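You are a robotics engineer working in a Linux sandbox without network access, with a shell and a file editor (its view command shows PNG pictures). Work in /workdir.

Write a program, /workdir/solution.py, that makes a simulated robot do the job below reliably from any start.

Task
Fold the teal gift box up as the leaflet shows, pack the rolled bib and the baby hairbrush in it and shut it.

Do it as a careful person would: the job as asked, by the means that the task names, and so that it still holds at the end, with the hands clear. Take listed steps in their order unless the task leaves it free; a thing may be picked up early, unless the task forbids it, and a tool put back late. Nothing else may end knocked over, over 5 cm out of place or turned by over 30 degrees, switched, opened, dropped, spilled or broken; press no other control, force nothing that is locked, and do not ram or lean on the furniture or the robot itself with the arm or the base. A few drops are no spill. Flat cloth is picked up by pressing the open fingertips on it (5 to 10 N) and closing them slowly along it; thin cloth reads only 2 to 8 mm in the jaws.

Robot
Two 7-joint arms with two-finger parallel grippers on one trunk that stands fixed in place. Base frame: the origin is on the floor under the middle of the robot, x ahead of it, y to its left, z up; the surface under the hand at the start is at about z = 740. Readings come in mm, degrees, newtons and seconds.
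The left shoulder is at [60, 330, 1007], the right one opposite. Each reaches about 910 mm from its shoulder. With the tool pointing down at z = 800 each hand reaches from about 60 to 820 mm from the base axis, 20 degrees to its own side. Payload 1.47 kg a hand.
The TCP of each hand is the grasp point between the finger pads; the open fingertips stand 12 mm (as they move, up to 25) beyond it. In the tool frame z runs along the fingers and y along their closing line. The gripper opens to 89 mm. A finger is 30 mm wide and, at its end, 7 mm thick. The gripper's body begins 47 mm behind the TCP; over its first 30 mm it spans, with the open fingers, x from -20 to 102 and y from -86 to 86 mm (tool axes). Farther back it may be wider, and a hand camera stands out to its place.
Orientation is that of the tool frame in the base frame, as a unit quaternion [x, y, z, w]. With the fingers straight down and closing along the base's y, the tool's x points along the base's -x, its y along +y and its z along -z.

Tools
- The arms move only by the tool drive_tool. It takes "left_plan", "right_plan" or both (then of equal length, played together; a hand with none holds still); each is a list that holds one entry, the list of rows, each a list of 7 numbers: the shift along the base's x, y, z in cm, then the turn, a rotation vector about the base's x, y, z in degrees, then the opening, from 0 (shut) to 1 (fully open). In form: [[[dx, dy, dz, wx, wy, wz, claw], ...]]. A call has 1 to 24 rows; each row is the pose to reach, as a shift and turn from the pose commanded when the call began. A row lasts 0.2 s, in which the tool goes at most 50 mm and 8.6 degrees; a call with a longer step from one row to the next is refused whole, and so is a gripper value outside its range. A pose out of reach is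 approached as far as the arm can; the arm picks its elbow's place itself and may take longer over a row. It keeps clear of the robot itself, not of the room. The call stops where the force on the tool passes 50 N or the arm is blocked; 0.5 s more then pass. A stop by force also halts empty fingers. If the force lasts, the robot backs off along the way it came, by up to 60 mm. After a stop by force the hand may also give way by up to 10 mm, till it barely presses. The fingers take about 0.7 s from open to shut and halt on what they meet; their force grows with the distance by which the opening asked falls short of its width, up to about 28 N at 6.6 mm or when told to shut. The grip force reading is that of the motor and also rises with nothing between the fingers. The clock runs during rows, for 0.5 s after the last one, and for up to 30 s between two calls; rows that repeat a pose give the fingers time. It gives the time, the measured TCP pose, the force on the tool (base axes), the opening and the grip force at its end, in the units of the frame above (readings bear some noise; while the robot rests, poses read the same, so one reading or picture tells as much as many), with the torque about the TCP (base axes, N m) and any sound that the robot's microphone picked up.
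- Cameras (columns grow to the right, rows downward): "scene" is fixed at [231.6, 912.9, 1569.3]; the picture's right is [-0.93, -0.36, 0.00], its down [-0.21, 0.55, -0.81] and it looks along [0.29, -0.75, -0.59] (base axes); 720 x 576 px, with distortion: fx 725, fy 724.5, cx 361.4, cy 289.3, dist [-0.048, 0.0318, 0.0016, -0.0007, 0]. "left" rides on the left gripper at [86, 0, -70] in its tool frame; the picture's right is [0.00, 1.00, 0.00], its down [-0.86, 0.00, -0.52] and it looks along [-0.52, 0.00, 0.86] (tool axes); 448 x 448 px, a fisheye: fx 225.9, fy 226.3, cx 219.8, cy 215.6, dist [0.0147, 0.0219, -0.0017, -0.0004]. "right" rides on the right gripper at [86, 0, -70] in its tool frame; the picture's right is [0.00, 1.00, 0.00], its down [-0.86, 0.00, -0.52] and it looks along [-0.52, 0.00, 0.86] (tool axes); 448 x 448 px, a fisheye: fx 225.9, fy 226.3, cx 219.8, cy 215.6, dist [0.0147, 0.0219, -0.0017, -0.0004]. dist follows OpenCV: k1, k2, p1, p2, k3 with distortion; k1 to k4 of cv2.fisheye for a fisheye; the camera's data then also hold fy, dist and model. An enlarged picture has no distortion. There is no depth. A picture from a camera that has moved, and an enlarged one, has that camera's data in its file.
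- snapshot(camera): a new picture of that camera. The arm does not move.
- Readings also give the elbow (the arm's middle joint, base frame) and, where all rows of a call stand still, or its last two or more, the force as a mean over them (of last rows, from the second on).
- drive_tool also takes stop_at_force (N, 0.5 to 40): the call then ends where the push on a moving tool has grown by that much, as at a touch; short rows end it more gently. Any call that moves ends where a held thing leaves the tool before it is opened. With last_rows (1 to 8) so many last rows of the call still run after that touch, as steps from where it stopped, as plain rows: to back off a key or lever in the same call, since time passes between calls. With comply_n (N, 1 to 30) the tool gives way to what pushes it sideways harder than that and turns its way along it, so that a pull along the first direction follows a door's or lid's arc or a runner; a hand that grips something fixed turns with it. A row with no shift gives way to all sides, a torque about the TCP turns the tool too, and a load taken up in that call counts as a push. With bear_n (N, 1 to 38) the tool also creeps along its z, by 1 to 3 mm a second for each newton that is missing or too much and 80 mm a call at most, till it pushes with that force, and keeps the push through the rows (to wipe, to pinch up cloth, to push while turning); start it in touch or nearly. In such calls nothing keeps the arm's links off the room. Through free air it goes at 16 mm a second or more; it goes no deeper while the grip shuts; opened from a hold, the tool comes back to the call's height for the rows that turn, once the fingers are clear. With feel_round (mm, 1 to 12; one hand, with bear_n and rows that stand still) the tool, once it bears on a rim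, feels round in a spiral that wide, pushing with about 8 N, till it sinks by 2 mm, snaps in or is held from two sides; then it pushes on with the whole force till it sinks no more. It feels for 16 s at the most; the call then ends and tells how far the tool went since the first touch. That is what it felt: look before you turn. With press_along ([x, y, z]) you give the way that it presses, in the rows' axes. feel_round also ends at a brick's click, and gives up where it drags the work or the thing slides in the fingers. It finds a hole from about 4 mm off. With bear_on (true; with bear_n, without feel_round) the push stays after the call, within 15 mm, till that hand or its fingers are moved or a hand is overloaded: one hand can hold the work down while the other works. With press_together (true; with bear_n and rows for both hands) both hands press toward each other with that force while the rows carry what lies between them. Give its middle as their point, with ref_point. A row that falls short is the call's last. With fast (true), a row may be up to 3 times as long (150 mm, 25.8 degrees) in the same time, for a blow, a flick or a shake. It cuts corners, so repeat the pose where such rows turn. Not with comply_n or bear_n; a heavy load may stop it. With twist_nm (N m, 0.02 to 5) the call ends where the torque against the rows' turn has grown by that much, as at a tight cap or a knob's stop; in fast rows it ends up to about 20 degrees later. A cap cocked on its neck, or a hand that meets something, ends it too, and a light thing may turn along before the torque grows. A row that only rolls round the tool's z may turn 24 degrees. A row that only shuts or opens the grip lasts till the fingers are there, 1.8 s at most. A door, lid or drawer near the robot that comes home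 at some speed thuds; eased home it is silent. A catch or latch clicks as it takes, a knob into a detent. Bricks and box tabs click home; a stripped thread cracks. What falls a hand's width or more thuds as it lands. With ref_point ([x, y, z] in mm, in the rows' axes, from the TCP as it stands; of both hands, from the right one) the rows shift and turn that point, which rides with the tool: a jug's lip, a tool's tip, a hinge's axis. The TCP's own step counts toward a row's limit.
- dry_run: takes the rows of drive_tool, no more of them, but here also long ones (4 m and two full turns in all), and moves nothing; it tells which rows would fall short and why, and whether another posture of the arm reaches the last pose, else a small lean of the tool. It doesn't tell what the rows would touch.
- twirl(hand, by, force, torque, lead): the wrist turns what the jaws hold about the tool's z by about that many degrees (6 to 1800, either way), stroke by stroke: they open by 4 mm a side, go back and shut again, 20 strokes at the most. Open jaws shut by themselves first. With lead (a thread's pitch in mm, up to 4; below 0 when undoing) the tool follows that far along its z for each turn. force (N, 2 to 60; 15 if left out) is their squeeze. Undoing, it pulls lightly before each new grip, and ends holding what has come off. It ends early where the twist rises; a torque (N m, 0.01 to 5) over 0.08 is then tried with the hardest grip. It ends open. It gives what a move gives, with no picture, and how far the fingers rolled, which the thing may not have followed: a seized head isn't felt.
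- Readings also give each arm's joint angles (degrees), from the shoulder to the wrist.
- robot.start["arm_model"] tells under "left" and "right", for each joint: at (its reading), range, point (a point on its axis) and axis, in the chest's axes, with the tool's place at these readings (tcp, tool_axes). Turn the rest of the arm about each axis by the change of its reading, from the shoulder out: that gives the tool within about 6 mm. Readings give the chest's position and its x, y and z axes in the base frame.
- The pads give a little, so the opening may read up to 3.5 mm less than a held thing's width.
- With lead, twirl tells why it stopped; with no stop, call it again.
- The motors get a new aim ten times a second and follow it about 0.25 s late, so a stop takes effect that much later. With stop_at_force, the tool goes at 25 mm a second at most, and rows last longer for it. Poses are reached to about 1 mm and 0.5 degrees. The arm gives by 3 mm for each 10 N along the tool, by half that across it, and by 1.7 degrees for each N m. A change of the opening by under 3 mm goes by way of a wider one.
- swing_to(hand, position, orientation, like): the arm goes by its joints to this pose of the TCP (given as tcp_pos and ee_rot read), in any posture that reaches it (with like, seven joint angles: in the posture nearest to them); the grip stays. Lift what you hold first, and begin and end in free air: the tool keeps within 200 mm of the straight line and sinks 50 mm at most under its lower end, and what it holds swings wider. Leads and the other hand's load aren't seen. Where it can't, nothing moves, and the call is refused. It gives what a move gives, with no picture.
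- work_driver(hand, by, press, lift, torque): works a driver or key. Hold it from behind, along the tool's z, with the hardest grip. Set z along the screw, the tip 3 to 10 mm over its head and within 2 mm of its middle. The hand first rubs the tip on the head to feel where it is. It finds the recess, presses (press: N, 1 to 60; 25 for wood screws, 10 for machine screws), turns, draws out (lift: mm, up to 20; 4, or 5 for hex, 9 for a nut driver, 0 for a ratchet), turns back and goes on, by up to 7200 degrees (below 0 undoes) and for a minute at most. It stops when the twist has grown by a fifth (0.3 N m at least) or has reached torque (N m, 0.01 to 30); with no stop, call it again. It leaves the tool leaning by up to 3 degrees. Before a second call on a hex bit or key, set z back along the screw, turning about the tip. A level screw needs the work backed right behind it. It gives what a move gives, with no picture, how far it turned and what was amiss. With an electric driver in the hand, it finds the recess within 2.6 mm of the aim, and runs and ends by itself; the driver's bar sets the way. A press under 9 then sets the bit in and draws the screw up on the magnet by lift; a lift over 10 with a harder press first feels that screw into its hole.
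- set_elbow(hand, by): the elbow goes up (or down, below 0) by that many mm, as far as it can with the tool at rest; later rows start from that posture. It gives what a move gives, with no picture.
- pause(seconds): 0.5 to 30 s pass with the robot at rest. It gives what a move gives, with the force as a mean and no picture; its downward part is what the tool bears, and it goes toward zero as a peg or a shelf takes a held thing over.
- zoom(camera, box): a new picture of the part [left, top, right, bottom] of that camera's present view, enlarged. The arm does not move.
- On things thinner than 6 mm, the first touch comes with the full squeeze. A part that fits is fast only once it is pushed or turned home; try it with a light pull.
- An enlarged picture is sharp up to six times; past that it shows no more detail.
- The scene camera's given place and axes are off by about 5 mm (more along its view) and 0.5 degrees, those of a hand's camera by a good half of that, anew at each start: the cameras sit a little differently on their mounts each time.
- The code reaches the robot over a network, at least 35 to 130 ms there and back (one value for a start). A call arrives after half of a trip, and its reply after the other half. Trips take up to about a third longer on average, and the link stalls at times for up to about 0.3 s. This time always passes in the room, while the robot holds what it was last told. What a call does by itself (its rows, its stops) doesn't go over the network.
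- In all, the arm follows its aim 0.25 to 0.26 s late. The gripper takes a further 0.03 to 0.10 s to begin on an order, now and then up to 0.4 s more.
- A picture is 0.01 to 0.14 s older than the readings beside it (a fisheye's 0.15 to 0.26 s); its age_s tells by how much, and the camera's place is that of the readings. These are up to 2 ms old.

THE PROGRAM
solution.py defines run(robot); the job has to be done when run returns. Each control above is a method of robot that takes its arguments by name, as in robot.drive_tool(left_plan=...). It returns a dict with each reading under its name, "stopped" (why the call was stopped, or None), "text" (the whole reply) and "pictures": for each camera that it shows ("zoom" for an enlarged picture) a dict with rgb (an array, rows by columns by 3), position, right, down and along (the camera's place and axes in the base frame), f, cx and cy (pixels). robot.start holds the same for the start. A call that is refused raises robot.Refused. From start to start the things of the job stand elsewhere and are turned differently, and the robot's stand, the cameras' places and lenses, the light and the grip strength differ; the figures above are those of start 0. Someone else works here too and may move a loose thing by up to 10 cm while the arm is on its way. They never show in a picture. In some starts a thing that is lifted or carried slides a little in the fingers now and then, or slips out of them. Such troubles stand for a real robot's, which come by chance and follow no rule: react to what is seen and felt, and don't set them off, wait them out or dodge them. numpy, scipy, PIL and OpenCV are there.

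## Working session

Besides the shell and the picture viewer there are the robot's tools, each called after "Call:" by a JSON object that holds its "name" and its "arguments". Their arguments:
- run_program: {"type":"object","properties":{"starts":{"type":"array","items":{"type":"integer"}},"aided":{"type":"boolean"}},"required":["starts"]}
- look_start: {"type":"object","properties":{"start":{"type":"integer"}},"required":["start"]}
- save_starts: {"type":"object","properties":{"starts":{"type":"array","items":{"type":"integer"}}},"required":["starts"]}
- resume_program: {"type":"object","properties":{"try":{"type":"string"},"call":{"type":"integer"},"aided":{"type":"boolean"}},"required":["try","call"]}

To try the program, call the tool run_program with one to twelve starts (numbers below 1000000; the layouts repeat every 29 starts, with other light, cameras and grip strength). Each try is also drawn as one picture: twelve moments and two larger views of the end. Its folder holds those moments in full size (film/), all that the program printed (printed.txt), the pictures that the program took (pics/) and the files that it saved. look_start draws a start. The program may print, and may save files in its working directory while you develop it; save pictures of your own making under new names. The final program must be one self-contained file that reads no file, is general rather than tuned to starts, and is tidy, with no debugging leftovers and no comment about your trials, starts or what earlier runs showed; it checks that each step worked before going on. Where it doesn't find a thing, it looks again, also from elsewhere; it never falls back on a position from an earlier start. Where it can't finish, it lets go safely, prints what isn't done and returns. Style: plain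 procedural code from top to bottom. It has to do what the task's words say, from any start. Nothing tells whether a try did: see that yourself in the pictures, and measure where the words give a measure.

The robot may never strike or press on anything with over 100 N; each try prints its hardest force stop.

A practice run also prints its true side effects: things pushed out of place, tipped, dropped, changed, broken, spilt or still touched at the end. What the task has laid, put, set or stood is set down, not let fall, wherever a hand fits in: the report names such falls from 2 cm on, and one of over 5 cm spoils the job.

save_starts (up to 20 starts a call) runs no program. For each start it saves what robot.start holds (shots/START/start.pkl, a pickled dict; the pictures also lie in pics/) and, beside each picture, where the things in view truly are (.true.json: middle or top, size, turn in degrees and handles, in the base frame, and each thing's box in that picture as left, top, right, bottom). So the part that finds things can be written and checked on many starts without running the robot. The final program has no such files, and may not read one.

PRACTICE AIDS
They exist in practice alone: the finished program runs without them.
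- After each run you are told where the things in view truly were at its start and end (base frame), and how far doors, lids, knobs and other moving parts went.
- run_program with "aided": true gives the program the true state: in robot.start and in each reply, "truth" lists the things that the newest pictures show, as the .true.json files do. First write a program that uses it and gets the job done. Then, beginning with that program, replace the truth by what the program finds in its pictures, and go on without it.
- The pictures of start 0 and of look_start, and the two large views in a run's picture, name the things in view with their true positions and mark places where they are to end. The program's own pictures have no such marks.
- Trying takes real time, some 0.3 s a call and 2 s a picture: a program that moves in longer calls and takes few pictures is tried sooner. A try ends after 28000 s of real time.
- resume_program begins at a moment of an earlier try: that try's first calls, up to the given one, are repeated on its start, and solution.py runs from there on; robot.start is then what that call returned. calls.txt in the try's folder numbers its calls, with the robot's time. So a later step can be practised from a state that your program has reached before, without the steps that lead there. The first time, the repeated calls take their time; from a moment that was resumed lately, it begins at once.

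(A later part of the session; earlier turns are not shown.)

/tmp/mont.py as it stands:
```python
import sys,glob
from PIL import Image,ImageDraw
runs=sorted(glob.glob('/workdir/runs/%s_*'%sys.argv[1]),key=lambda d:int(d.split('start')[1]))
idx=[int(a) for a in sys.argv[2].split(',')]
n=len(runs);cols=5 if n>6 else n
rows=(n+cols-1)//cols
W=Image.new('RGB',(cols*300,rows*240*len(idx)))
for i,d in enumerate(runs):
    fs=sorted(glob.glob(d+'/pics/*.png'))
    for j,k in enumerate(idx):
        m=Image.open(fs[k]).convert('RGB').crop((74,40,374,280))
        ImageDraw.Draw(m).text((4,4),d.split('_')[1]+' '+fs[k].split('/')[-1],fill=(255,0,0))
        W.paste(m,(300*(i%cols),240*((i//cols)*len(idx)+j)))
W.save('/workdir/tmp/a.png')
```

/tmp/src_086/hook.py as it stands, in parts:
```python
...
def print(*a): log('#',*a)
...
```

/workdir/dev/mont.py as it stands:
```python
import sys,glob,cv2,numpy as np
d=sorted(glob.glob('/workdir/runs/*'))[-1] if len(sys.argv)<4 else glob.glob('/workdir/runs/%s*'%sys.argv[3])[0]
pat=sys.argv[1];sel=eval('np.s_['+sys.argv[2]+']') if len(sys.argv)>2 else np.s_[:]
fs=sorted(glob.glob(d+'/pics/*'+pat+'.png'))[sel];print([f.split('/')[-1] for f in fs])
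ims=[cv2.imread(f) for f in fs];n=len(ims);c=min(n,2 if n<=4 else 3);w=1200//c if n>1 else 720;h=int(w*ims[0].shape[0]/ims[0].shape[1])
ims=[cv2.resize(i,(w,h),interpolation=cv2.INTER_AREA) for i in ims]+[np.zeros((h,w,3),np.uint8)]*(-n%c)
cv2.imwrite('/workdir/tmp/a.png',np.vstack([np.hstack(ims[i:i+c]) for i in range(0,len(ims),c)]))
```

Call:
{"name": "run_program", "arguments": {"starts": [1161,2235,2933,4355,5894,9027,12190,15468,18572,22547]}}

```text
start 1161: the program ran to its end; ended at 700 s after 377 calls; force stops 0; side effects: none; picture: runs/087_start1161/film.png
truly, at the start (base frame, mm): teal gift box middle [597.0, -26.0, 741.0], turned 25.0 degrees; rolled bib middle [760.0, 328.0, 753.0], turned -4.0 degrees; teal gift box inside top [597.0, -24.0, 743.0], turned 25.0 degrees; baby hairbrush middle [623.0, -350.0, 752.0], turned -131.0 degrees; thumb nut middle [475.0, -584.0, 748.0], turned 90.0 degrees; thumb nut middle [475.0, -646.0, 748.0], turned 90.0 degrees; thumb nut middle [475.0, -522.0, 748.0], turned 90.0 degrees; thumb nut middle [475.0, -460.0, 748.0], turned 90.0 degrees; plain roller middle [630.0, -588.0, 760.0], turned -90.0 degrees; brake roller middle [630.0, -648.0, 760.0], turned -90.0 degrees; plain roller middle [630.0, -528.0, 760.0], turned -90.0 degrees; guide rail middle [438.0, -880.0, 748.0], turned -90.0 degrees; roller rest middle [630.0, -560.0, 745.0], turned -90.0 degrees; plain roller middle [630.0, -468.0, 760.0], turned -90.0 degrees; guide rail middle [496.0, -880.0, 748.0], turned -90.0 degrees
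truly, at the end (base frame, mm): teal gift box middle [568.0, -29.0, 741.0], turned 1.0 degrees; teal gift box wall top middle [568.0, -103.0, 795.0], turned to 88.8 degrees (shut 90.0, open 0.0); teal gift box lid middle [568.0, -22.0, 794.0], turned to 92.0 degrees (shut 90.0, open 0.0); teal gift box lid flap middle [568.0, -95.0, 772.0], turned to 87.4 degrees (shut 90.0, open 0.0); teal gift box inner wall middle [568.0, -99.0, 769.0], turned to 90.9 degrees (shut 90.0, open 0.0); teal gift box front wall middle [569.0, -106.0, 768.0], turned to 89.5 degrees (shut 90.0, open 0.0); teal gift box left lid wing middle [476.0, -27.0, 774.0], turned to 90.4 degrees (shut 90.0, open 0.0); teal gift box left side middle [471.0, -30.0, 768.0], turned to 89.3 degrees (shut 90.0, open 0.0); teal gift box back wall middle [567.0, 48.0, 768.0], turned to 88.2 degrees (shut 90.0, open 0.0); teal gift box right side middle [664.0, -28.0, 768.0], turned to 89.3 degrees (shut 90.0, open 0.0); teal gift box left back ear middle [499.0, 41.0, 768.0], turned to 94.4 degrees (shut 90.0, open 0.0); leaflet middle [926.0, 32.0, 873.0], turned -79.0 degrees
truly, parts that move: teal gift box lid flap turns from 90 (shut) to 0 (open) degrees: 0 at the start, -0.1 to 110.3 on the way, 87.4 at the end; teal gift box left front ear turns from 90 (shut) to 0 (open) degrees: -0 at the start, -18.3 to 142.4 on the way, 89.6 at the end; teal gift box lid turns from 90 (shut) to 0 (open) degrees: 0 at the start, -6.2 to 92 on the way, 92 at the end; teal gift box left lid wing turns from 90 (shut) to 0 (open) degrees: 0 at the start, 0 to 159 on the way, 90.4 at the end; teal gift box right lid wing turns from 90 (shut) to 0 (open) degrees: 0 at the start, 0 to 167.9 on the way, 95.6 at the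 end; teal gift box left side turns from 90 (shut) to 0 (open) degrees: 0 at the start, 0 to 142.8 on the way, 89.3 at the end; teal gift box back wall turns from 90 (shut) to 0 (open) degrees: -0 at the start, -0.1 to 90.6 on the way, 88.2 at the end; teal gift box wall top turns from 90 (shut) to 0 (open) degrees: -0 at the start, -0.2 to 153.5 on the way, 88.8 at the end
The box is folded, packed and shut.

start 2235: the program ran to its end; ended at 650 s after 349 calls; force stops 0; side effects: none; picture: runs/087_start2235/film.png
truly, at the start (base frame, mm): teal gift box middle [585.0, -206.0, 741.0], turned 8.0 degrees; rolled bib middle [553.0, 214.0, 753.0], turned -14.0 degrees; teal gift box inside top [585.0, -205.0, 743.0], turned 8.0 degrees; baby hairbrush middle [472.0, -466.0, 752.0], turned 35.0 degrees; teal gift box left front ear middle [478.0, -326.0, 741.0], turned to -0.0 degrees (shut 90.0, open 0.0); teal gift box left side middle [463.0, -224.0, 741.0], turned to 0.0 degrees (shut 90.0, open 0.0); teal gift box front wall middle [600.0, -308.0, 741.0], turned to -0.0 degrees (shut 90.0, open 0.0); teal gift box wall top middle [604.0, -338.0, 741.0], turned to -0.0 degrees (shut 90.0, open 0.0); teal gift box lid middle [555.0, -7.0, 741.0], turned to 0.0 degrees (shut 90.0, open 0.0); teal gift box inner wall middle [609.0, -367.0, 741.0], turned to -0.0 degrees (shut 90.0, open 0.0); teal gift box left lid wing middle [444.0, -20.0, 741.0], turned to 0.0 degrees (shut 90.0, open 0.0); teal gift box lid flap middle [541.0, 85.0, 741.0], turned to 0.0 degrees (shut 90.0, open 0.0); teal gift box left back ear middle [448.0, -123.0, 741.0], turned to 0.0 degrees (shut 90.0, open 0.0); teal gift box back wall middle [570.0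, -104.0, 741.0], turned to -0.0 degrees (shut 90.0, open 0.0); teal gift box right lid wing middle [666.0, 13.0, 741.0], turned to 0.0 degrees (shut 90.0, open 0.0); teal gift box right back ear middle [691.0, -87.0, 741.0], turned to 0.0 degrees (shut 90.0, open 0.0)
truly, at the end (base frame, mm): teal gift box wall top middle [579.0, -241.0, 795.0], turned to 89.9 degrees (shut 90.0, open 0.0); teal gift box lid middle [572.0, -161.0, 794.0], turned to 92.7 degrees (shut 90.0, open 0.0); teal gift box lid flap middle [578.0, -233.0, 771.0], turned to 86.2 degrees (shut 90.0, open 0.0); teal gift box inner wall middle [578.0, -237.0, 768.0], turned to 90.1 degrees (shut 90.0, open 0.0); teal gift box front wall middle [579.0, -244.0, 768.0], turned to 89.5 degrees (shut 90.0, open 0.0); teal gift box left lid wing middle [481.0, -172.0, 773.0], turned to 91.1 degrees (shut 90.0, open 0.0); teal gift box left side middle [476.0, -176.0, 768.0], turned to 89.4 degrees (shut 90.0, open 0.0); teal gift box back wall middle [565.0, -90.0, 768.0], turned to 87.9 degrees (shut 90.0, open 0.0); teal gift box right side middle [669.0, -159.0, 768.0], turned to 89.4 degrees (shut 90.0, open 0.0); leaflet middle [895.0, -204.0, 873.0], turned -105.0 degrees
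truly, parts that move: teal gift box left front ear turns from 90 (shut) to 0 (open) degrees: -0 at the start, -14.2 to 143.5 on the way, 89.6 at the end; teal gift box left side turns from 90 (shut) to 0 (open) degrees: 0 at the start, 0 to 141.5 on the way, 89.4 at the end; teal gift box front wall turns from 90 (shut) to 0 (open) degrees: -0 at the start, -0 to 90.5 on the way, 89.5 at the end; teal gift box wall top turns from 90 (shut) to 0 (open) degrees: -0 at the start, -0.1 to 152.3 on the way, 89.9 at the end; teal gift box lid turns from 90 (shut) to 0 (open) degrees: 0 at the start, -2.3 to 92.7 on the way, 92.7 at the end; teal gift box inner wall turns from 90 (shut) to 0 (open) degrees: -0 at the start, -0 to 107.9 on the way, 90.1 at the end; teal gift box left lid wing turns from 90 (shut) to 0 (open) degrees: 0 at the start, 0 to 161 on the way, 91.1 at the end; teal gift box lid flap turns from 90 (shut) to 0 (open) degrees: 0 at the start, -0.1 to 111.9 on the way, 86.2 at the end
The box is folded, packed and shut.

start 2933: the program ran to its end; ended at 716 s after 391 calls; force stops 0; side effects: none; picture: runs/087_start2933/film.png
truly, at the start (base frame, mm): teal gift box middle [600.0, -15.0, 741.0], turned -15.0 degrees; rolled bib middle [565.0, 309.0, 753.0], turned -150.0 degrees; teal gift box inside top [600.0, -14.0, 743.0], turned -15.0 degrees; baby hairbrush middle [537.0, -326.0, 752.0], turned 98.0 degrees; teal gift box left lid wing middle [546.0, 212.0, 741.0], turned to 0.0 degrees (shut 90.0, open 0.0); teal gift box inner wall middle [557.0, -172.0, 741.0], turned to -0.0 degrees (shut 90.0, open 0.0); teal gift box left back ear middle [509.0, 116.0, 741.0], turned to 0.0 degrees (shut 90.0, open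 0.0); teal gift box wall top middle [564.0, -144.0, 741.0], turned to -0.0 degrees (shut 90.0, open 0.0); teal gift box left front ear middle [454.0, -81.0, 741.0], turned to -0.0 degrees (shut 90.0, open 0.0); teal gift box front wall middle [572.0, -115.0, 741.0], turned to -0.0 degrees (shut 90.0, open 0.0); teal gift box lid middle [654.0, 179.0, 741.0], turned to 0.0 degrees (shut 90.0, open 0.0); teal gift box back wall middle [627.0, 84.0, 741.0], turned to -0.0 degrees (shut 90.0, open 0.0); teal gift box lid flap middle [678.0, 269.0, 741.0], turned to 0.0 degrees (shut 90.0, open 0.0); teal gift box left side middle [481.0, 18.0, 741.0], turned to 0.0 degrees (shut 90.0, open 0.0); teal gift box right front ear middle [691.0, -147.0, 741.0], turned to -0.0 degrees (shut 90.0, open 0.0); thumb nut middle [525.0, -460.0, 748.0], turned 90.0 degrees
truly, at the end (base frame, mm): teal gift box middle [565.0, -20.0, 741.0], turned -5.0 degrees; teal gift box wall top middle [559.0, -93.0, 795.0], turned to 88.3 degrees (shut 90.0, open 0.0); teal gift box lid middle [565.0, -13.0, 794.0], turned to 92.1 degrees (shut 90.0, open 0.0); teal gift box lid flap middle [559.0, -85.0, 772.0], turned to 87.3 degrees (shut 90.0, open 0.0); teal gift box inner wall middle [559.0, -89.0, 769.0], turned to 91.3 degrees (shut 90.0, open 0.0); teal gift box front wall middle [558.0, -96.0, 768.0], turned to 89.5 degrees (shut 90.0, open 0.0); teal gift box right side middle [661.0, -28.0, 768.0], turned to 89.3 degrees (shut 90.0, open 0.0); teal gift box back wall middle [571.0, 57.0, 768.0], turned to 87.9 degrees (shut 90.0, open 0.0); teal gift box left side middle [468.0, -12.0, 768.0], turned to 89.3 degrees (shut 90.0, open 0.0)
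truly, parts that move: teal gift box left lid wing turns from 90 (shut) to 0 (open) degrees: 0 at the start, 0 to 157.9 on the way, 89.5 at the end; teal gift box inner wall turns from 90 (shut) to 0 (open) degrees: -0 at the start, -0 to 107.9 on the way, 91.3 at the end; teal gift box left back ear turns from 90 (shut) to 0 (open) degrees: 0 at the start, -12.8 to 163.6 on the way, 92.1 at the end; teal gift box wall top turns from 90 (shut) to 0 (open) degrees: -0 at the start, -0.1 to 155.2 on the way, 88.3 at the end; teal gift box left front ear turns from 90 (shut) to 0 (open) degrees: -0 at the start, -12.8 to 142.3 on the way, 89.6 at the end; teal gift box front wall turns from 90 (shut) to 0 (open) degrees: -0 at the start, -0 to 90.5 on the way, 89.5 at the end; teal gift box lid turns from 90 (shut) to 0 (open) degrees: 0 at the start, -6.5 to 92.1 on the way, 92.1 at the end; teal gift box back wall turns from 90 (shut) to 0 (open) degrees: -0 at the start, -0.1 to 90.6 on the way, 87.9 at the end
Could not pack the bib: the bib does not lie well in the box
The box is folded, packed and shut.

start 4355: the program ran to its end; ended at 737 s after 409 calls; force stops 0; side effects: none; picture: runs/087_start4355/film.png
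truly, at the start (base frame, mm): teal gift box middle [625.0, -52.0, 741.0], turned 22.0 degrees; rolled bib middle [850.0, 233.0, 753.0], turned 38.0 degrees; teal gift box inside top [624.0, -51.0, 743.0], turned 22.0 degrees; baby hairbrush middle [832.0, -454.0, 752.0], turned -1.0 degrees; thumb nut middle [575.0, -634.0, 748.0], turned 90.0 degrees; thumb nut middle [575.0, -572.0, 748.0], turned 90.0 degrees; thumb nut middle [575.0, -696.0, 748.0], turned 90.0 degrees; thumb nut middle [575.0, -510.0, 748.0], turned 90.0 degrees; guide rail middle [538.0, -930.0, 748.0], turned -90.0 degrees
truly, at the end (base frame, mm): teal gift box wall top middle [578.0, -126.0, 795.0], turned to 90.0 degrees (shut 90.0, open 0.0); teal gift box lid middle [575.0, -45.0, 794.0], turned to 92.1 degrees (shut 90.0, open 0.0); teal gift box lid flap middle [578.0, -118.0, 772.0], turned to 87.1 degrees (shut 90.0, open 0.0); teal gift box inner wall middle [578.0, -122.0, 768.0], turned to 89.8 degrees (shut 90.0, open 0.0); teal gift box front wall middle [578.0, -129.0, 768.0], turned to 89.5 degrees (shut 90.0, open 0.0); teal gift box left lid wing middle [484.0, -52.0, 774.0], turned to 90.9 degrees (shut 90.0, open 0.0); teal gift box left side middle [479.0, -55.0, 768.0], turned to 89.3 degrees (shut 90.0, open 0.0); teal gift box back wall middle [573.0, 25.0, 768.0], turned to 88.1 degrees (shut 90.0, open 0.0); teal gift box right side middle [672.0, -49.0, 768.0], turned to 89.3 degrees (shut 90.0, open 0.0)
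truly, parts that move: teal gift box lid flap turns from 90 (shut) to 0 (open) degrees: 0 at the start, -0.1 to 109.3 on the way, 87.1 at the end; teal gift box left front ear turns from 90 (shut) to 0 (open) degrees: -0 at the start, -20.9 to 141.1 on the way, 89.6 at the end; teal gift box lid turns from 90 (shut) to 0 (open) degrees: -0 at the start, -5.7 to 92.1 on the way, 92.1 at the end; teal gift box left lid wing turns from 90 (shut) to 0 (open) degrees: 0 at the start, -1 to 159.8 on the way, 90.9 at the end; teal gift box left side turns from 90 (shut) to 0 (open) degrees: 0 at the start, -0.8 to 143.7 on the way, 89.3 at the end; teal gift box right lid wing turns from 90 (shut) to 0 (open) degrees: 0 at the start, 0 to 162.9 on the way, 93 at the end; teal gift box wall top turns from 90 (shut) to 0 (open) degrees: -0 at the start, -0.1 to 154.9 on the way, 90 at the end; teal gift box front wall turns from 90 (shut) to 0 (open) degrees: -0 at the start, -0.1 to 90.5 on the way, 89.5 at the end
The box is folded, packed and shut.

start 5894: the program ran to its end; ended at 677 s after 360 calls; force stops 0; side effects: none; picture: runs/087_start5894/film.png
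truly, at the start (base frame, mm): teal gift box middle [470.0, -46.0, 741.0], turned -22.0 degrees; rolled bib middle [552.0, 326.0, 753.0], turned 173.0 degrees; teal gift box inside top [470.0, -44.0, 743.0], turned -22.0 degrees; baby hairbrush middle [686.0, -206.0, 752.0], turned -120.0 degrees; teal gift box left lid wing middle [442.0, 186.0, 741.0], turned to 0.0 degrees (shut 90.0, open 0.0); teal gift box left back ear middle [394.0, 95.0, 741.0], turned to 0.0 degrees (shut 90.0, open 0.0); teal gift box lid middle [545.0, 141.0, 741.0], turned to 0.0 degrees (shut 90.0, open 0.0); teal gift box back wall middle [508.0, 50.0, 741.0], turned to -0.0 degrees (shut 90.0, open 0.0); thumb nut middle [425.0, -584.0, 748.0], turned 90.0 degrees; thumb nut middle [425.0, -646.0, 748.0], turned 90.0 degrees; thumb nut middle [425.0, -522.0, 748.0], turned 90.0 degrees; teal gift box left side middle [356.0, 0.0, 741.0], turned to 0.0 degrees (shut 90.0, open 0.0); teal gift box lid flap middle [580.0, 227.0, 741.0], turned to 0.0 degrees (shut 90.0, open 0.0); thumb nut middle [425.0, -460.0, 748.0], turned 90.0 degrees; teal gift box right lid wing middle [650.0, 102.0, 741.0], turned to 0.0 degrees (shut 90.0, open 0.0); teal gift box right back ear middle [622.0, 3.0, 741.0], turned to 0.0 degrees (shut 90.0, open 0.0)
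truly, at the end (base frame, mm): teal gift box middle [500.0, -58.0, 741.0], turned -2.0 degrees; teal gift box wall top middle [498.0, -131.0, 795.0], turned to 89.9 degrees (shut 90.0, open 0.0); teal gift box lid middle [501.0, -51.0, 794.0], turned to 92.7 degrees (shut 90.0, open 0.0); teal gift box lid flap middle [498.0, -123.0, 771.0], turned to 86.4 degrees (shut 90.0, open 0.0); teal gift box inner wall middle [498.0, -128.0, 768.0], turned to 90.0 degrees (shut 90.0, open 0.0); teal gift box front wall middle [497.0, -134.0, 768.0], turned to 89.5 degrees (shut 90.0, open 0.0); teal gift box left lid wing middle [409.0, -51.0, 773.0], turned to 90.6 degrees (shut 90.0, open 0.0); teal gift box right side middle [597.0, -61.0, 768.0], turned to 89.5 degrees (shut 90.0, open 0.0); teal gift box left side middle [404.0, -54.0, 768.0], turned to 89.5 degrees (shut 90.0, open 0.0); teal gift box back wall middle [503.0, 20.0, 768.0], turned to 88.0 degrees (shut 90.0, open 0.0); leaflet middle [860.0, 33.0, 873.0], turned -89.0 degrees; plain roller middle [580.0, -468.0, 760.0], turned -90.0 degrees
truly, parts that move: teal gift box left lid wing turns from 90 (shut) to 0 (open) degrees: 0 at the start, 0 to 159.2 on the way, 90.6 at the end; teal gift box left back ear turns from 90 (shut) to 0 (open) degrees: 0 at the start, -18.7 to 164.8 on the way, 92.4 at the end; teal gift box lid turns from 90 (shut) to 0 (open) degrees: 0 at the start, -5.3 to 92.7 on the way, 92.7 at the end; teal gift box back wall turns from 90 (shut) to 0 (open) degrees: -0 at the start, -0.3 to 90.6 on the way, 88 at the end; teal gift box left side turns from 90 (shut) to 0 (open) degrees: 0 at the start, 0 to 143 on the way, 89.5 at the end; teal gift box lid flap turns from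 90 (shut) to 0 (open) degrees: 0 at the start, 0 to 111.5 on the way, 86.4 at the end; teal gift box right lid wing turns from 90 (shut) to 0 (open) degrees: 0 at the start, 0 to 161.8 on the way, 92.6 at the end; teal gift box right back ear turns from 90 (shut) to 0 (open) degrees: 0 at the start, -18 to 165.9 on the way, 92.7 at the end
The box is folded, packed and shut.

start 9027: the program ran to its end; ended at 679 s after 366 calls; force stops 0; side effects: none; picture: runs/087_start9027/film.png
truly, at the start (base frame, mm): teal gift box middle [615.0, 3.0, 741.0], turned 30.0 degrees; rolled bib middle [571.0, 394.0, 753.0], turned -66.0 degrees; teal gift box inside top [614.0, 4.0, 743.0], turned 30.0 degrees; baby hairbrush middle [564.0, -323.0, 752.0], turned 150.0 degrees; thumb nut middle [525.0, -646.0, 748.0], turned 90.0 degrees; thumb nut middle [525.0, -584.0, 748.0], turned 90.0 degrees; thumb nut middle [525.0, -522.0, 748.0], turned 90.0 degrees; guide rail middle [488.0, -880.0, 748.0], turned -90.0 degrees; brake roller middle [680.0, -648.0, 760.0], turned -90.0 degrees; thumb nut middle [525.0, -460.0, 748.0], turned 90.0 degrees; teal gift box lid flap middle [467.0, 258.0, 741.0], turned to 0.0 degrees (shut 90.0, open 0.0); guide rail middle [546.0, -880.0, 748.0], turned -90.0 degrees; teal gift box left lid wing middle [415.0, 123.0, 741.0], turned to 0.0 degrees (shut 90.0, open 0.0); plain roller middle [680.0, -588.0, 760.0], turned -90.0 degrees; teal gift box lid middle [514.0, 177.0, 741.0], turned to -0.0 degrees (shut 90.0, open 0.0); plain roller middle [680.0, -528.0, 760.0], turned -90.0 degrees
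truly, at the end (base frame, mm): teal gift box wall top middle [562.0, -114.0, 795.0], turned to 88.4 degrees (shut 90.0, open 0.0); teal gift box lid middle [560.0, -34.0, 795.0], turned to 91.8 degrees (shut 90.0, open 0.0); teal gift box lid flap middle [562.0, -106.0, 772.0], turned to 87.3 degrees (shut 90.0, open 0.0); teal gift box inner wall middle [562.0, -111.0, 769.0], turned to 91.5 degrees (shut 90.0, open 0.0); teal gift box front wall middle [563.0, -117.0, 768.0], turned to 89.5 degrees (shut 90.0, open 0.0); teal gift box left side middle [463.0, -44.0, 768.0], turned to 89.3 degrees (shut 90.0, open 0.0); teal gift box back wall middle [558.0, 37.0, 768.0], turned to 88.1 degrees (shut 90.0, open 0.0); teal gift box right side middle [657.0, -38.0, 768.0], turned to 89.3 degrees (shut 90.0, open 0.0); thumb nut middle [525.0, -460.0, 748.0], turned 90.0 degrees; leaflet middle [956.0, 75.0, 873.0], turned -90.0 degrees
truly, parts that move: teal gift box lid flap turns from 90 (shut) to 0 (open) degrees: 0 at the start, -0.1 to 111.7 on the way, 87.3 at the end; teal gift box left lid wing turns from 90 (shut) to 0 (open) degrees: 0 at the start, 0 to 158.4 on the way, 90.4 at the end; teal gift box lid turns from 90 (shut) to 0 (open) degrees: -0 at the start, -6 to 91.8 on the way, 91.8 at the end; teal gift box left front ear turns from 90 (shut) to 0 (open) degrees: -0 at the start, -17.5 to 143.4 on the way, 89.6 at the end; teal gift box right lid wing turns from 90 (shut) to 0 (open) degrees: 0 at the start, 0 to 168.5 on the way, 96 at the end; teal gift box back wall turns from 90 (shut) to 0 (open) degrees: -0 at the start, -0.1 to 90.6 on the way, 88.1 at the end; teal gift box left side turns from 90 (shut) to 0 (open) degrees: 0 at the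 start, 0 to 142.5 on the way, 89.3 at the end; teal gift box left back ear turns from 90 (shut) to 0 (open) degrees: 0 at the start, -17.5 to 164.2 on the way, 94 at the end
The box is folded, packed and shut.

start 12190: the program ran to its end; ended at 658 s after 360 calls; force stops 0; side effects: none; picture: runs/087_start12190/film.png
truly, at the start (base frame, mm): teal gift box middle [603.0, -116.0, 741.0], turned 7.0 degrees; rolled bib middle [618.0, 305.0, 753.0], turned -53.0 degrees; teal gift box inside top [603.0, -115.0, 743.0], turned 7.0 degrees; baby hairbrush middle [623.0, -414.0, 752.0], turned 166.0 degrees; teal gift box left lid wing middle [466.0, 73.0, 741.0], turned to 0.0 degrees (shut 90.0, open 0.0); teal gift box left front ear middle [493.0, -233.0, 741.0], turned to -0.0 degrees (shut 90.0, open 0.0); teal gift box left side middle [481.0, -132.0, 741.0], turned to 0.0 degrees (shut 90.0, open 0.0); teal gift box left back ear middle [468.0, -30.0, 741.0], turned to 0.0 degrees (shut 90.0, open 0.0); teal gift box lid flap middle [567.0, 176.0, 741.0], turned to 0.0 degrees (shut 90.0, open 0.0); teal gift box lid middle [578.0, 83.0, 741.0], turned to 0.0 degrees (shut 90.0, open 0.0); teal gift box front wall middle [616.0, -219.0, 741.0], turned to -0.0 degrees (shut 90.0, open 0.0); teal gift box wall top middle [619.0, -249.0, 741.0], turned to -0.0 degrees (shut 90.0, open 0.0); teal gift box inner wall middle [623.0, -278.0, 741.0], turned to -0.0 degrees (shut 90.0, open 0.0); teal gift box back wall middle [590.0, -14.0, 741.0], turned to -0.0 degrees (shut 90.0, open 0.0)
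truly, at the end (base frame, mm): teal gift box wall top middle [592.0, -191.0, 795.0], turned to 88.6 degrees (shut 90.0, open 0.0); teal gift box lid middle [590.0, -111.0, 795.0], turned to 91.4 degrees (shut 90.0, open 0.0); teal gift box lid flap middle [592.0, -184.0, 773.0], turned to 87.5 degrees (shut 90.0, open 0.0); teal gift box front wall middle [592.0, -195.0, 768.0], turned to 89.5 degrees (shut 90.0, open 0.0); teal gift box left lid wing middle [498.0, -117.0, 775.0], turned to 90.8 degrees (shut 90.0, open 0.0); teal gift box left side middle [493.0, -120.0, 768.0], turned to 89.2 degrees (shut 90.0, open 0.0); teal gift box back wall middle [588.0, -40.0, 768.0], turned to 88.3 degrees (shut 90.0, open 0.0); teal gift box right side middle [687.0, -115.0, 768.0], turned to 89.2 degrees (shut 90.0, open 0.0); leaflet middle [865.0, -19.0, 873.0], turned -85.0 degrees
truly, parts that move: teal gift box left lid wing turns from 90 (shut) to 0 (open) degrees: 0 at the start, 0 to 160.1 on the way, 90.8 at the end; teal gift box left front ear turns from 90 (shut) to 0 (open) degrees: -0 at the start, -18.1 to 141.7 on the way, 89.6 at the end; teal gift box left side turns from 90 (shut) to 0 (open) degrees: 0 at the start, 0 to 142.7 on the way, 89.2 at the end; teal gift box left back ear turns from 90 (shut) to 0 (open) degrees: 0 at the start, -18.1 to 167.1 on the way, 95.2 at the end; teal gift box lid flap turns from 90 (shut) to 0 (open) degrees: 0 at the start, -0.1 to 110.4 on the way, 87.5 at the end; teal gift box lid turns from 90 (shut) to 0 (open) degrees: 0 at the start, -5.8 to 91.4 on the way, 91.4 at the end; teal gift box front wall turns from 90 (shut) to 0 (open) degrees: -0 at the start, -0 to 90.5 on the way, 89.5 at the end; teal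 gift box wall top turns from 90 (shut) to 0 (open) degrees: -0 at the start, -0.1 to 154.9 on the way, 88.6 at the end
The box is folded, packed and shut.

start 15468: the program ran to its end; ended at 735 s after 397 calls; force stops 0; side effects: none; picture: runs/087_start15468/film.png
truly, at the start (base frame, mm): teal gift box middle [617.0, -91.0, 741.0], turned 18.0 degrees; rolled bib middle [868.0, 241.0, 753.0], turned -46.0 degrees; teal gift box inside top [616.0, -89.0, 743.0], turned 18.0 degrees; baby hairbrush middle [692.0, -412.0, 752.0], turned -55.0 degrees; teal gift box left front ear middle [532.0, -226.0, 741.0], turned to -0.0 degrees (shut 90.0, open 0.0); teal gift box left side middle [500.0, -129.0, 741.0], turned to 0.0 degrees (shut 90.0, open 0.0); teal gift box wall top middle [658.0, -217.0, 741.0], turned to -0.0 degrees (shut 90.0, open 0.0); teal gift box inner wall middle [667.0, -245.0, 741.0], turned to -0.0 degrees (shut 90.0, open 0.0); teal gift box front wall middle [649.0, -189.0, 741.0], turned to -0.0 degrees (shut 90.0, open 0.0); teal gift box left back ear middle [468.0, -31.0, 741.0], turned to 0.0 degrees (shut 90.0, open 0.0); thumb nut middle [575.0, -560.0, 748.0], turned 90.0 degrees; teal gift box back wall middle [585.0, 8.0, 741.0], turned to -0.0 degrees (shut 90.0, open 0.0)
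truly, at the end (base frame, mm): teal gift box wall top middle [588.0, -185.0, 795.0], turned to 89.5 degrees (shut 90.0, open 0.0); teal gift box lid middle [587.0, -105.0, 794.0], turned to 92.1 degrees (shut 90.0, open 0.0); teal gift box lid flap middle [588.0, -178.0, 772.0], turned to 86.8 degrees (shut 90.0, open 0.0); teal gift box inner wall middle [588.0, -182.0, 768.0], turned to 90.6 degrees (shut 90.0, open 0.0); teal gift box front wall middle [588.0, -189.0, 768.0], turned to 89.5 degrees (shut 90.0, open 0.0); teal gift box left side middle [490.0, -113.0, 768.0], turned to 89.3 degrees (shut 90.0, open 0.0); teal gift box back wall middle [586.0, -34.0, 768.0], turned to 88.1 degrees (shut 90.0, open 0.0); teal gift box right side middle [684.0, -110.0, 768.0], turned to 89.3 degrees (shut 90.0, open 0.0)
truly, parts that move: teal gift box left front ear turns from 90 (shut) to 0 (open) degrees: -0 at the start, -16.4 to 141.7 on the way, 89.6 at the end; teal gift box left side turns from 90 (shut) to 0 (open) degrees: 0 at the start, -0.5 to 142.1 on the way, 89.3 at the end; teal gift box wall top turns from 90 (shut) to 0 (open) degrees: -0 at the start, -0.1 to 153.3 on the way, 89.5 at the end; teal gift box inner wall turns from 90 (shut) to 0 (open) degrees: -0 at the start, -0 to 109.3 on the way, 90.6 at the end; teal gift box front wall turns from 90 (shut) to 0 (open) degrees: -0 at the start, -0 to 90.5 on the way, 89.5 at the end; teal gift box left back ear turns from 90 (shut) to 0 (open) degrees: 0 at the start, -16.4 to 162.3 on the way, 93.1 at the end; teal gift box back wall turns from 90 (shut) to 0 (open) degrees: -0 at the start, -0.1 to 90.6 on the way, 88.1 at the end; teal gift box lid flap turns from 90 (shut) to 0 (open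) degrees: 0 at the start, 0 to 108.3 on the way, 86.8 at the end
The box is folded, packed and shut.

start 18572: the program ran to its end; ended at 671 s after 351 calls; force stops 0; side effects: none; picture: runs/087_start18572/film.png
truly, at the start (base frame, mm): teal gift box middle [503.0, -10.0, 741.0], turned 37.0 degrees; rolled bib middle [467.0, 364.0, 753.0], turned 4.0 degrees; teal gift box inside top [502.0, -9.0, 743.0], turned 37.0 degrees; baby hairbrush middle [622.0, -309.0, 752.0], turned -151.0 degrees; teal gift box lid middle [381.0, 150.0, 741.0], turned to -0.0 degrees (shut 90.0, open 0.0); teal gift box right lid wing middle [469.0, 221.0, 741.0], turned to 0.0 degrees (shut 90.0, open 0.0); teal gift box back wall middle [440.0, 72.0, 741.0], turned to -0.0 degrees (shut 90.0, open 0.0); teal gift box lid flap middle [325.0, 225.0, 741.0], turned to 0.0 degrees (shut 90.0, open 0.0); teal gift box right back ear middle [539.0, 146.0, 741.0], turned to 0.0 degrees (shut 90.0, open 0.0); teal gift box left lid wing middle [290.0, 85.0, 741.0], turned to 0.0 degrees (shut 90.0, open 0.0); teal gift box left front ear middle [467.0, -166.0, 741.0], turned to -0.0 degrees (shut 90.0, open 0.0); teal gift box left back ear middle [343.0, -3.0, 741.0], turned to 0.0 degrees (shut 90.0, open 0.0); teal gift box right side middle [601.0, 64.0, 741.0], turned to 0.0 degrees (shut 90.0, open 0.0); teal gift box left side middle [405.0, -85.0, 741.0], turned to 0.0 degrees (shut 90.0, open 0.0); thumb nut middle [425.0, -410.0, 748.0], turned 90.0 degrees; teal gift box front wall middle [565.0, -93.0, 741.0], turned to -0.0 degrees (shut 90.0, open 0.0)
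truly, at the end (base frame, mm): teal gift box wall top middle [541.0, -91.0, 795.0], turned to 88.2 degrees (shut 90.0, open 0.0); teal gift box lid middle [528.0, -12.0, 794.0], turned to 92.0 degrees (shut 90.0, open 0.0); teal gift box lid flap middle [539.0, -83.0, 772.0], turned to 87.2 degrees (shut 90.0, open 0.0); teal gift box inner wall middle [540.0, -88.0, 769.0], turned to 91.6 degrees (shut 90.0, open 0.0); teal gift box front wall middle [541.0, -94.0, 768.0], turned to 89.5 degrees (shut 90.0, open 0.0); teal gift box left lid wing middle [438.0, -30.0, 774.0], turned to 89.8 degrees (shut 90.0, open 0.0); teal gift box left side middle [433.0, -34.0, 768.0], turned to 89.3 degrees (shut 90.0, open 0.0); teal gift box back wall middle [517.0, 58.0, 768.0], turned to 88.2 degrees (shut 90.0, open 0.0); teal gift box right side middle [625.0, -3.0, 768.0], turned to 89.3 degrees (shut 90.0, open 0.0); leaflet middle [808.0, 99.0, 873.0], turned -84.0 degrees; plain roller middle [580.0, -418.0, 760.0], turned -90.0 degrees; thumb nut middle [425.0, -410.0, 748.0], turned 90.0 degrees
truly, parts that move: teal gift box lid turns from 90 (shut) to 0 (open) degrees: -0 at the start, -7.1 to 92 on the way, 92 at the end; teal gift box right lid wing turns from 90 (shut) to 0 (open) degrees: 0 at the start, 0 to 167.6 on the way, 95.9 at the end; teal gift box back wall turns from 90 (shut) to 0 (open) degrees: -0 at the start, -0.2 to 90.6 on the way, 88.2 at the end; teal gift box lid flap turns from 90 (shut) to 0 (open) degrees: 0 at the start, 0 to 110.7 on the way, 87.2 at the end; teal gift box right back ear turns from 90 (shut) to 0 (open) degrees: 0 at the start, -11.6 to 157.9 on the way, 91.4 at the end; teal gift box left lid wing turns from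 90 (shut) to 0 (open) degrees: 0 at the start, 0 to 159.2 on the way, 89.8 at the end; teal gift box left front ear turns from 90 (shut) to 0 (open) degrees: -0 at the start, -13.3 to 141.5 on the way, 89.6 at the end; teal gift box left back ear turns from 90 (shut) to 0 (open) degrees: 0 at the start, -13.2 to 165.2 on the way, 94.2 at the end
The box is folded, packed and shut.

start 22547: the program ran to its end; ended at 646 s after 348 calls; force stops 0; side effects: none; picture: runs/087_start22547/film.png
truly, at the start (base frame, mm): teal gift box middle [543.0, -193.0, 741.0], turned 4.0 degrees; rolled bib middle [587.0, 212.0, 753.0], turned 160.0 degrees; teal gift box inside top [543.0, -192.0, 743.0], turned 4.0 degrees; baby hairbrush middle [697.0, -507.0, 752.0], turned -55.0 degrees; teal gift box inner wall middle [553.0, -356.0, 741.0], turned to -0.0 degrees (shut 90.0, open 0.0); thumb nut middle [475.0, -610.0, 748.0], turned 90.0 degrees; teal gift box left front ear middle [427.0, -304.0, 741.0], turned to -0.0 degrees (shut 90.0, open 0.0); teal gift box wall top middle [551.0, -326.0, 741.0], turned to -0.0 degrees (shut 90.0, open 0.0); teal gift box front wall middle [549.0, -296.0, 741.0], turned to -0.0 degrees (shut 90.0, open 0.0); thumb nut middle [475.0, -672.0, 748.0], turned 90.0 degrees; plain roller middle [630.0, -618.0, 760.0], turned -90.0 degrees; teal gift box left lid wing middle [418.0, 4.0, 741.0], turned to 0.0 degrees (shut 90.0, open 0.0); teal gift box left side middle [420.0, -201.0, 741.0], turned to 0.0 degrees (shut 90.0, open 0.0); teal gift box lid flap middle [524.0, 101.0, 741.0], turned to 0.0 degrees (shut 90.0, open 0.0); plain roller middle [630.0, -678.0, 760.0], turned -90.0 degrees; teal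 gift box lid middle [530.0, 8.0, 741.0], turned to 0.0 degrees (shut 90.0, open 0.0)
truly, at the end (base frame, mm): teal gift box wall top middle [560.0, -256.0, 795.0], turned to 89.5 degrees (shut 90.0, open 0.0); teal gift box lid middle [559.0, -176.0, 794.0], turned to 92.0 degrees (shut 90.0, open 0.0); teal gift box lid flap middle [560.0, -248.0, 772.0], turned to 87.0 degrees (shut 90.0, open 0.0); teal gift box inner wall middle [560.0, -252.0, 768.0], turned to 90.5 degrees (shut 90.0, open 0.0); teal gift box front wall middle [560.0, -259.0, 768.0], turned to 89.5 degrees (shut 90.0, open 0.0); teal gift box left lid wing middle [467.0, -180.0, 774.0], turned to 90.9 degrees (shut 90.0, open 0.0); teal gift box back wall middle [558.0, -105.0, 768.0], turned to 88.1 degrees (shut 90.0, open 0.0); teal gift box left side middle [462.0, -184.0, 768.0], turned to 89.3 degrees (shut 90.0, open 0.0); teal gift box right side middle [656.0, -181.0, 768.0], turned to 89.3 degrees (shut 90.0, open 0.0); leaflet middle [922.0, -175.0, 873.0], turned -82.0 degrees; thumb nut middle [475.0, -610.0, 748.0], turned 90.0 degrees; plain roller middle [630.0, -618.0, 760.0], turned -90.0 degrees
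truly, parts that move: teal gift box inner wall turns from 90 (shut) to 0 (open) degrees: -0 at the start, -0 to 107.8 on the way, 90.5 at the end; teal gift box left front ear turns from 90 (shut) to 0 (open) degrees: -0 at the start, -21.3 to 143.3 on the way, 89.6 at the end; teal gift box wall top turns from 90 (shut) to 0 (open) degrees: -0 at the start, -0.1 to 152.1 on the way, 89.5 at the end; teal gift box front wall turns from 90 (shut) to 0 (open) degrees: -0 at the start, -0 to 90.5 on the way, 89.5 at the end; teal gift box left lid wing turns from 90 (shut) to 0 (open) degrees: 0 at the start, 0 to 160.4 on the way, 90.9 at the end; teal gift box left side turns from 90 (shut) to 0 (open) degrees: 0 at the start, 0 to 143.9 on the way, 89.3 at the end; teal gift box lid flap turns from 90 (shut) to 0 (open) degrees: 0 at the start, -0.1 to 110.5 on the way, 87 at the end; teal gift box lid turns from 90 (shut) to 0 (open) degrees: 0 at the start, -2.2 to 92 on the way, 92 at the end
The box is folded, packed and shut.
```

```bash
cd /workdir; python3 /tmp/mont.py 087 -3,-1; python3 - <<'E'
from PIL import Image,ImageDraw
import glob
fs=sorted(glob.glob('/workdir/runs/087_start2933/pics/*.png'))
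print([f.split('/')[-1][:-4] for f in fs[-40:]])
sel=fs[-38:-14]
W=Image.new('RGB',(8*200,3*200))
for i,f in enumerate(sel):
    m=Image.open(f).convert('RGB').crop((60,20,388,348)).resize((200,200));ImageDraw.Draw(m).text((4,4),f.split('/')[-1],fill=(255,0,0));W.paste(m,(200*(i%8),200*(i//8)))
W.save('/workdir/tmp/b.png')
E
```

```text
['274_left', '280_left', '285_left', '286_right', '298_left', '299_right', '302_left', '303_right', '305_left', '307_left', '309_left', '319_left', '323_left', '324_right', '328_left', '329_right', '333_right', '335_right', '338_right', '347_right', '351_left', '352_right', '355_left', '356_right', '359_right', '362_right', '364_right', '373_right', '378_left', '379_right', '381_left', '382_right', '393_left', '394_right', '397_left', '398_right', '403_left', '407_left', '438_left', '439_right']
```

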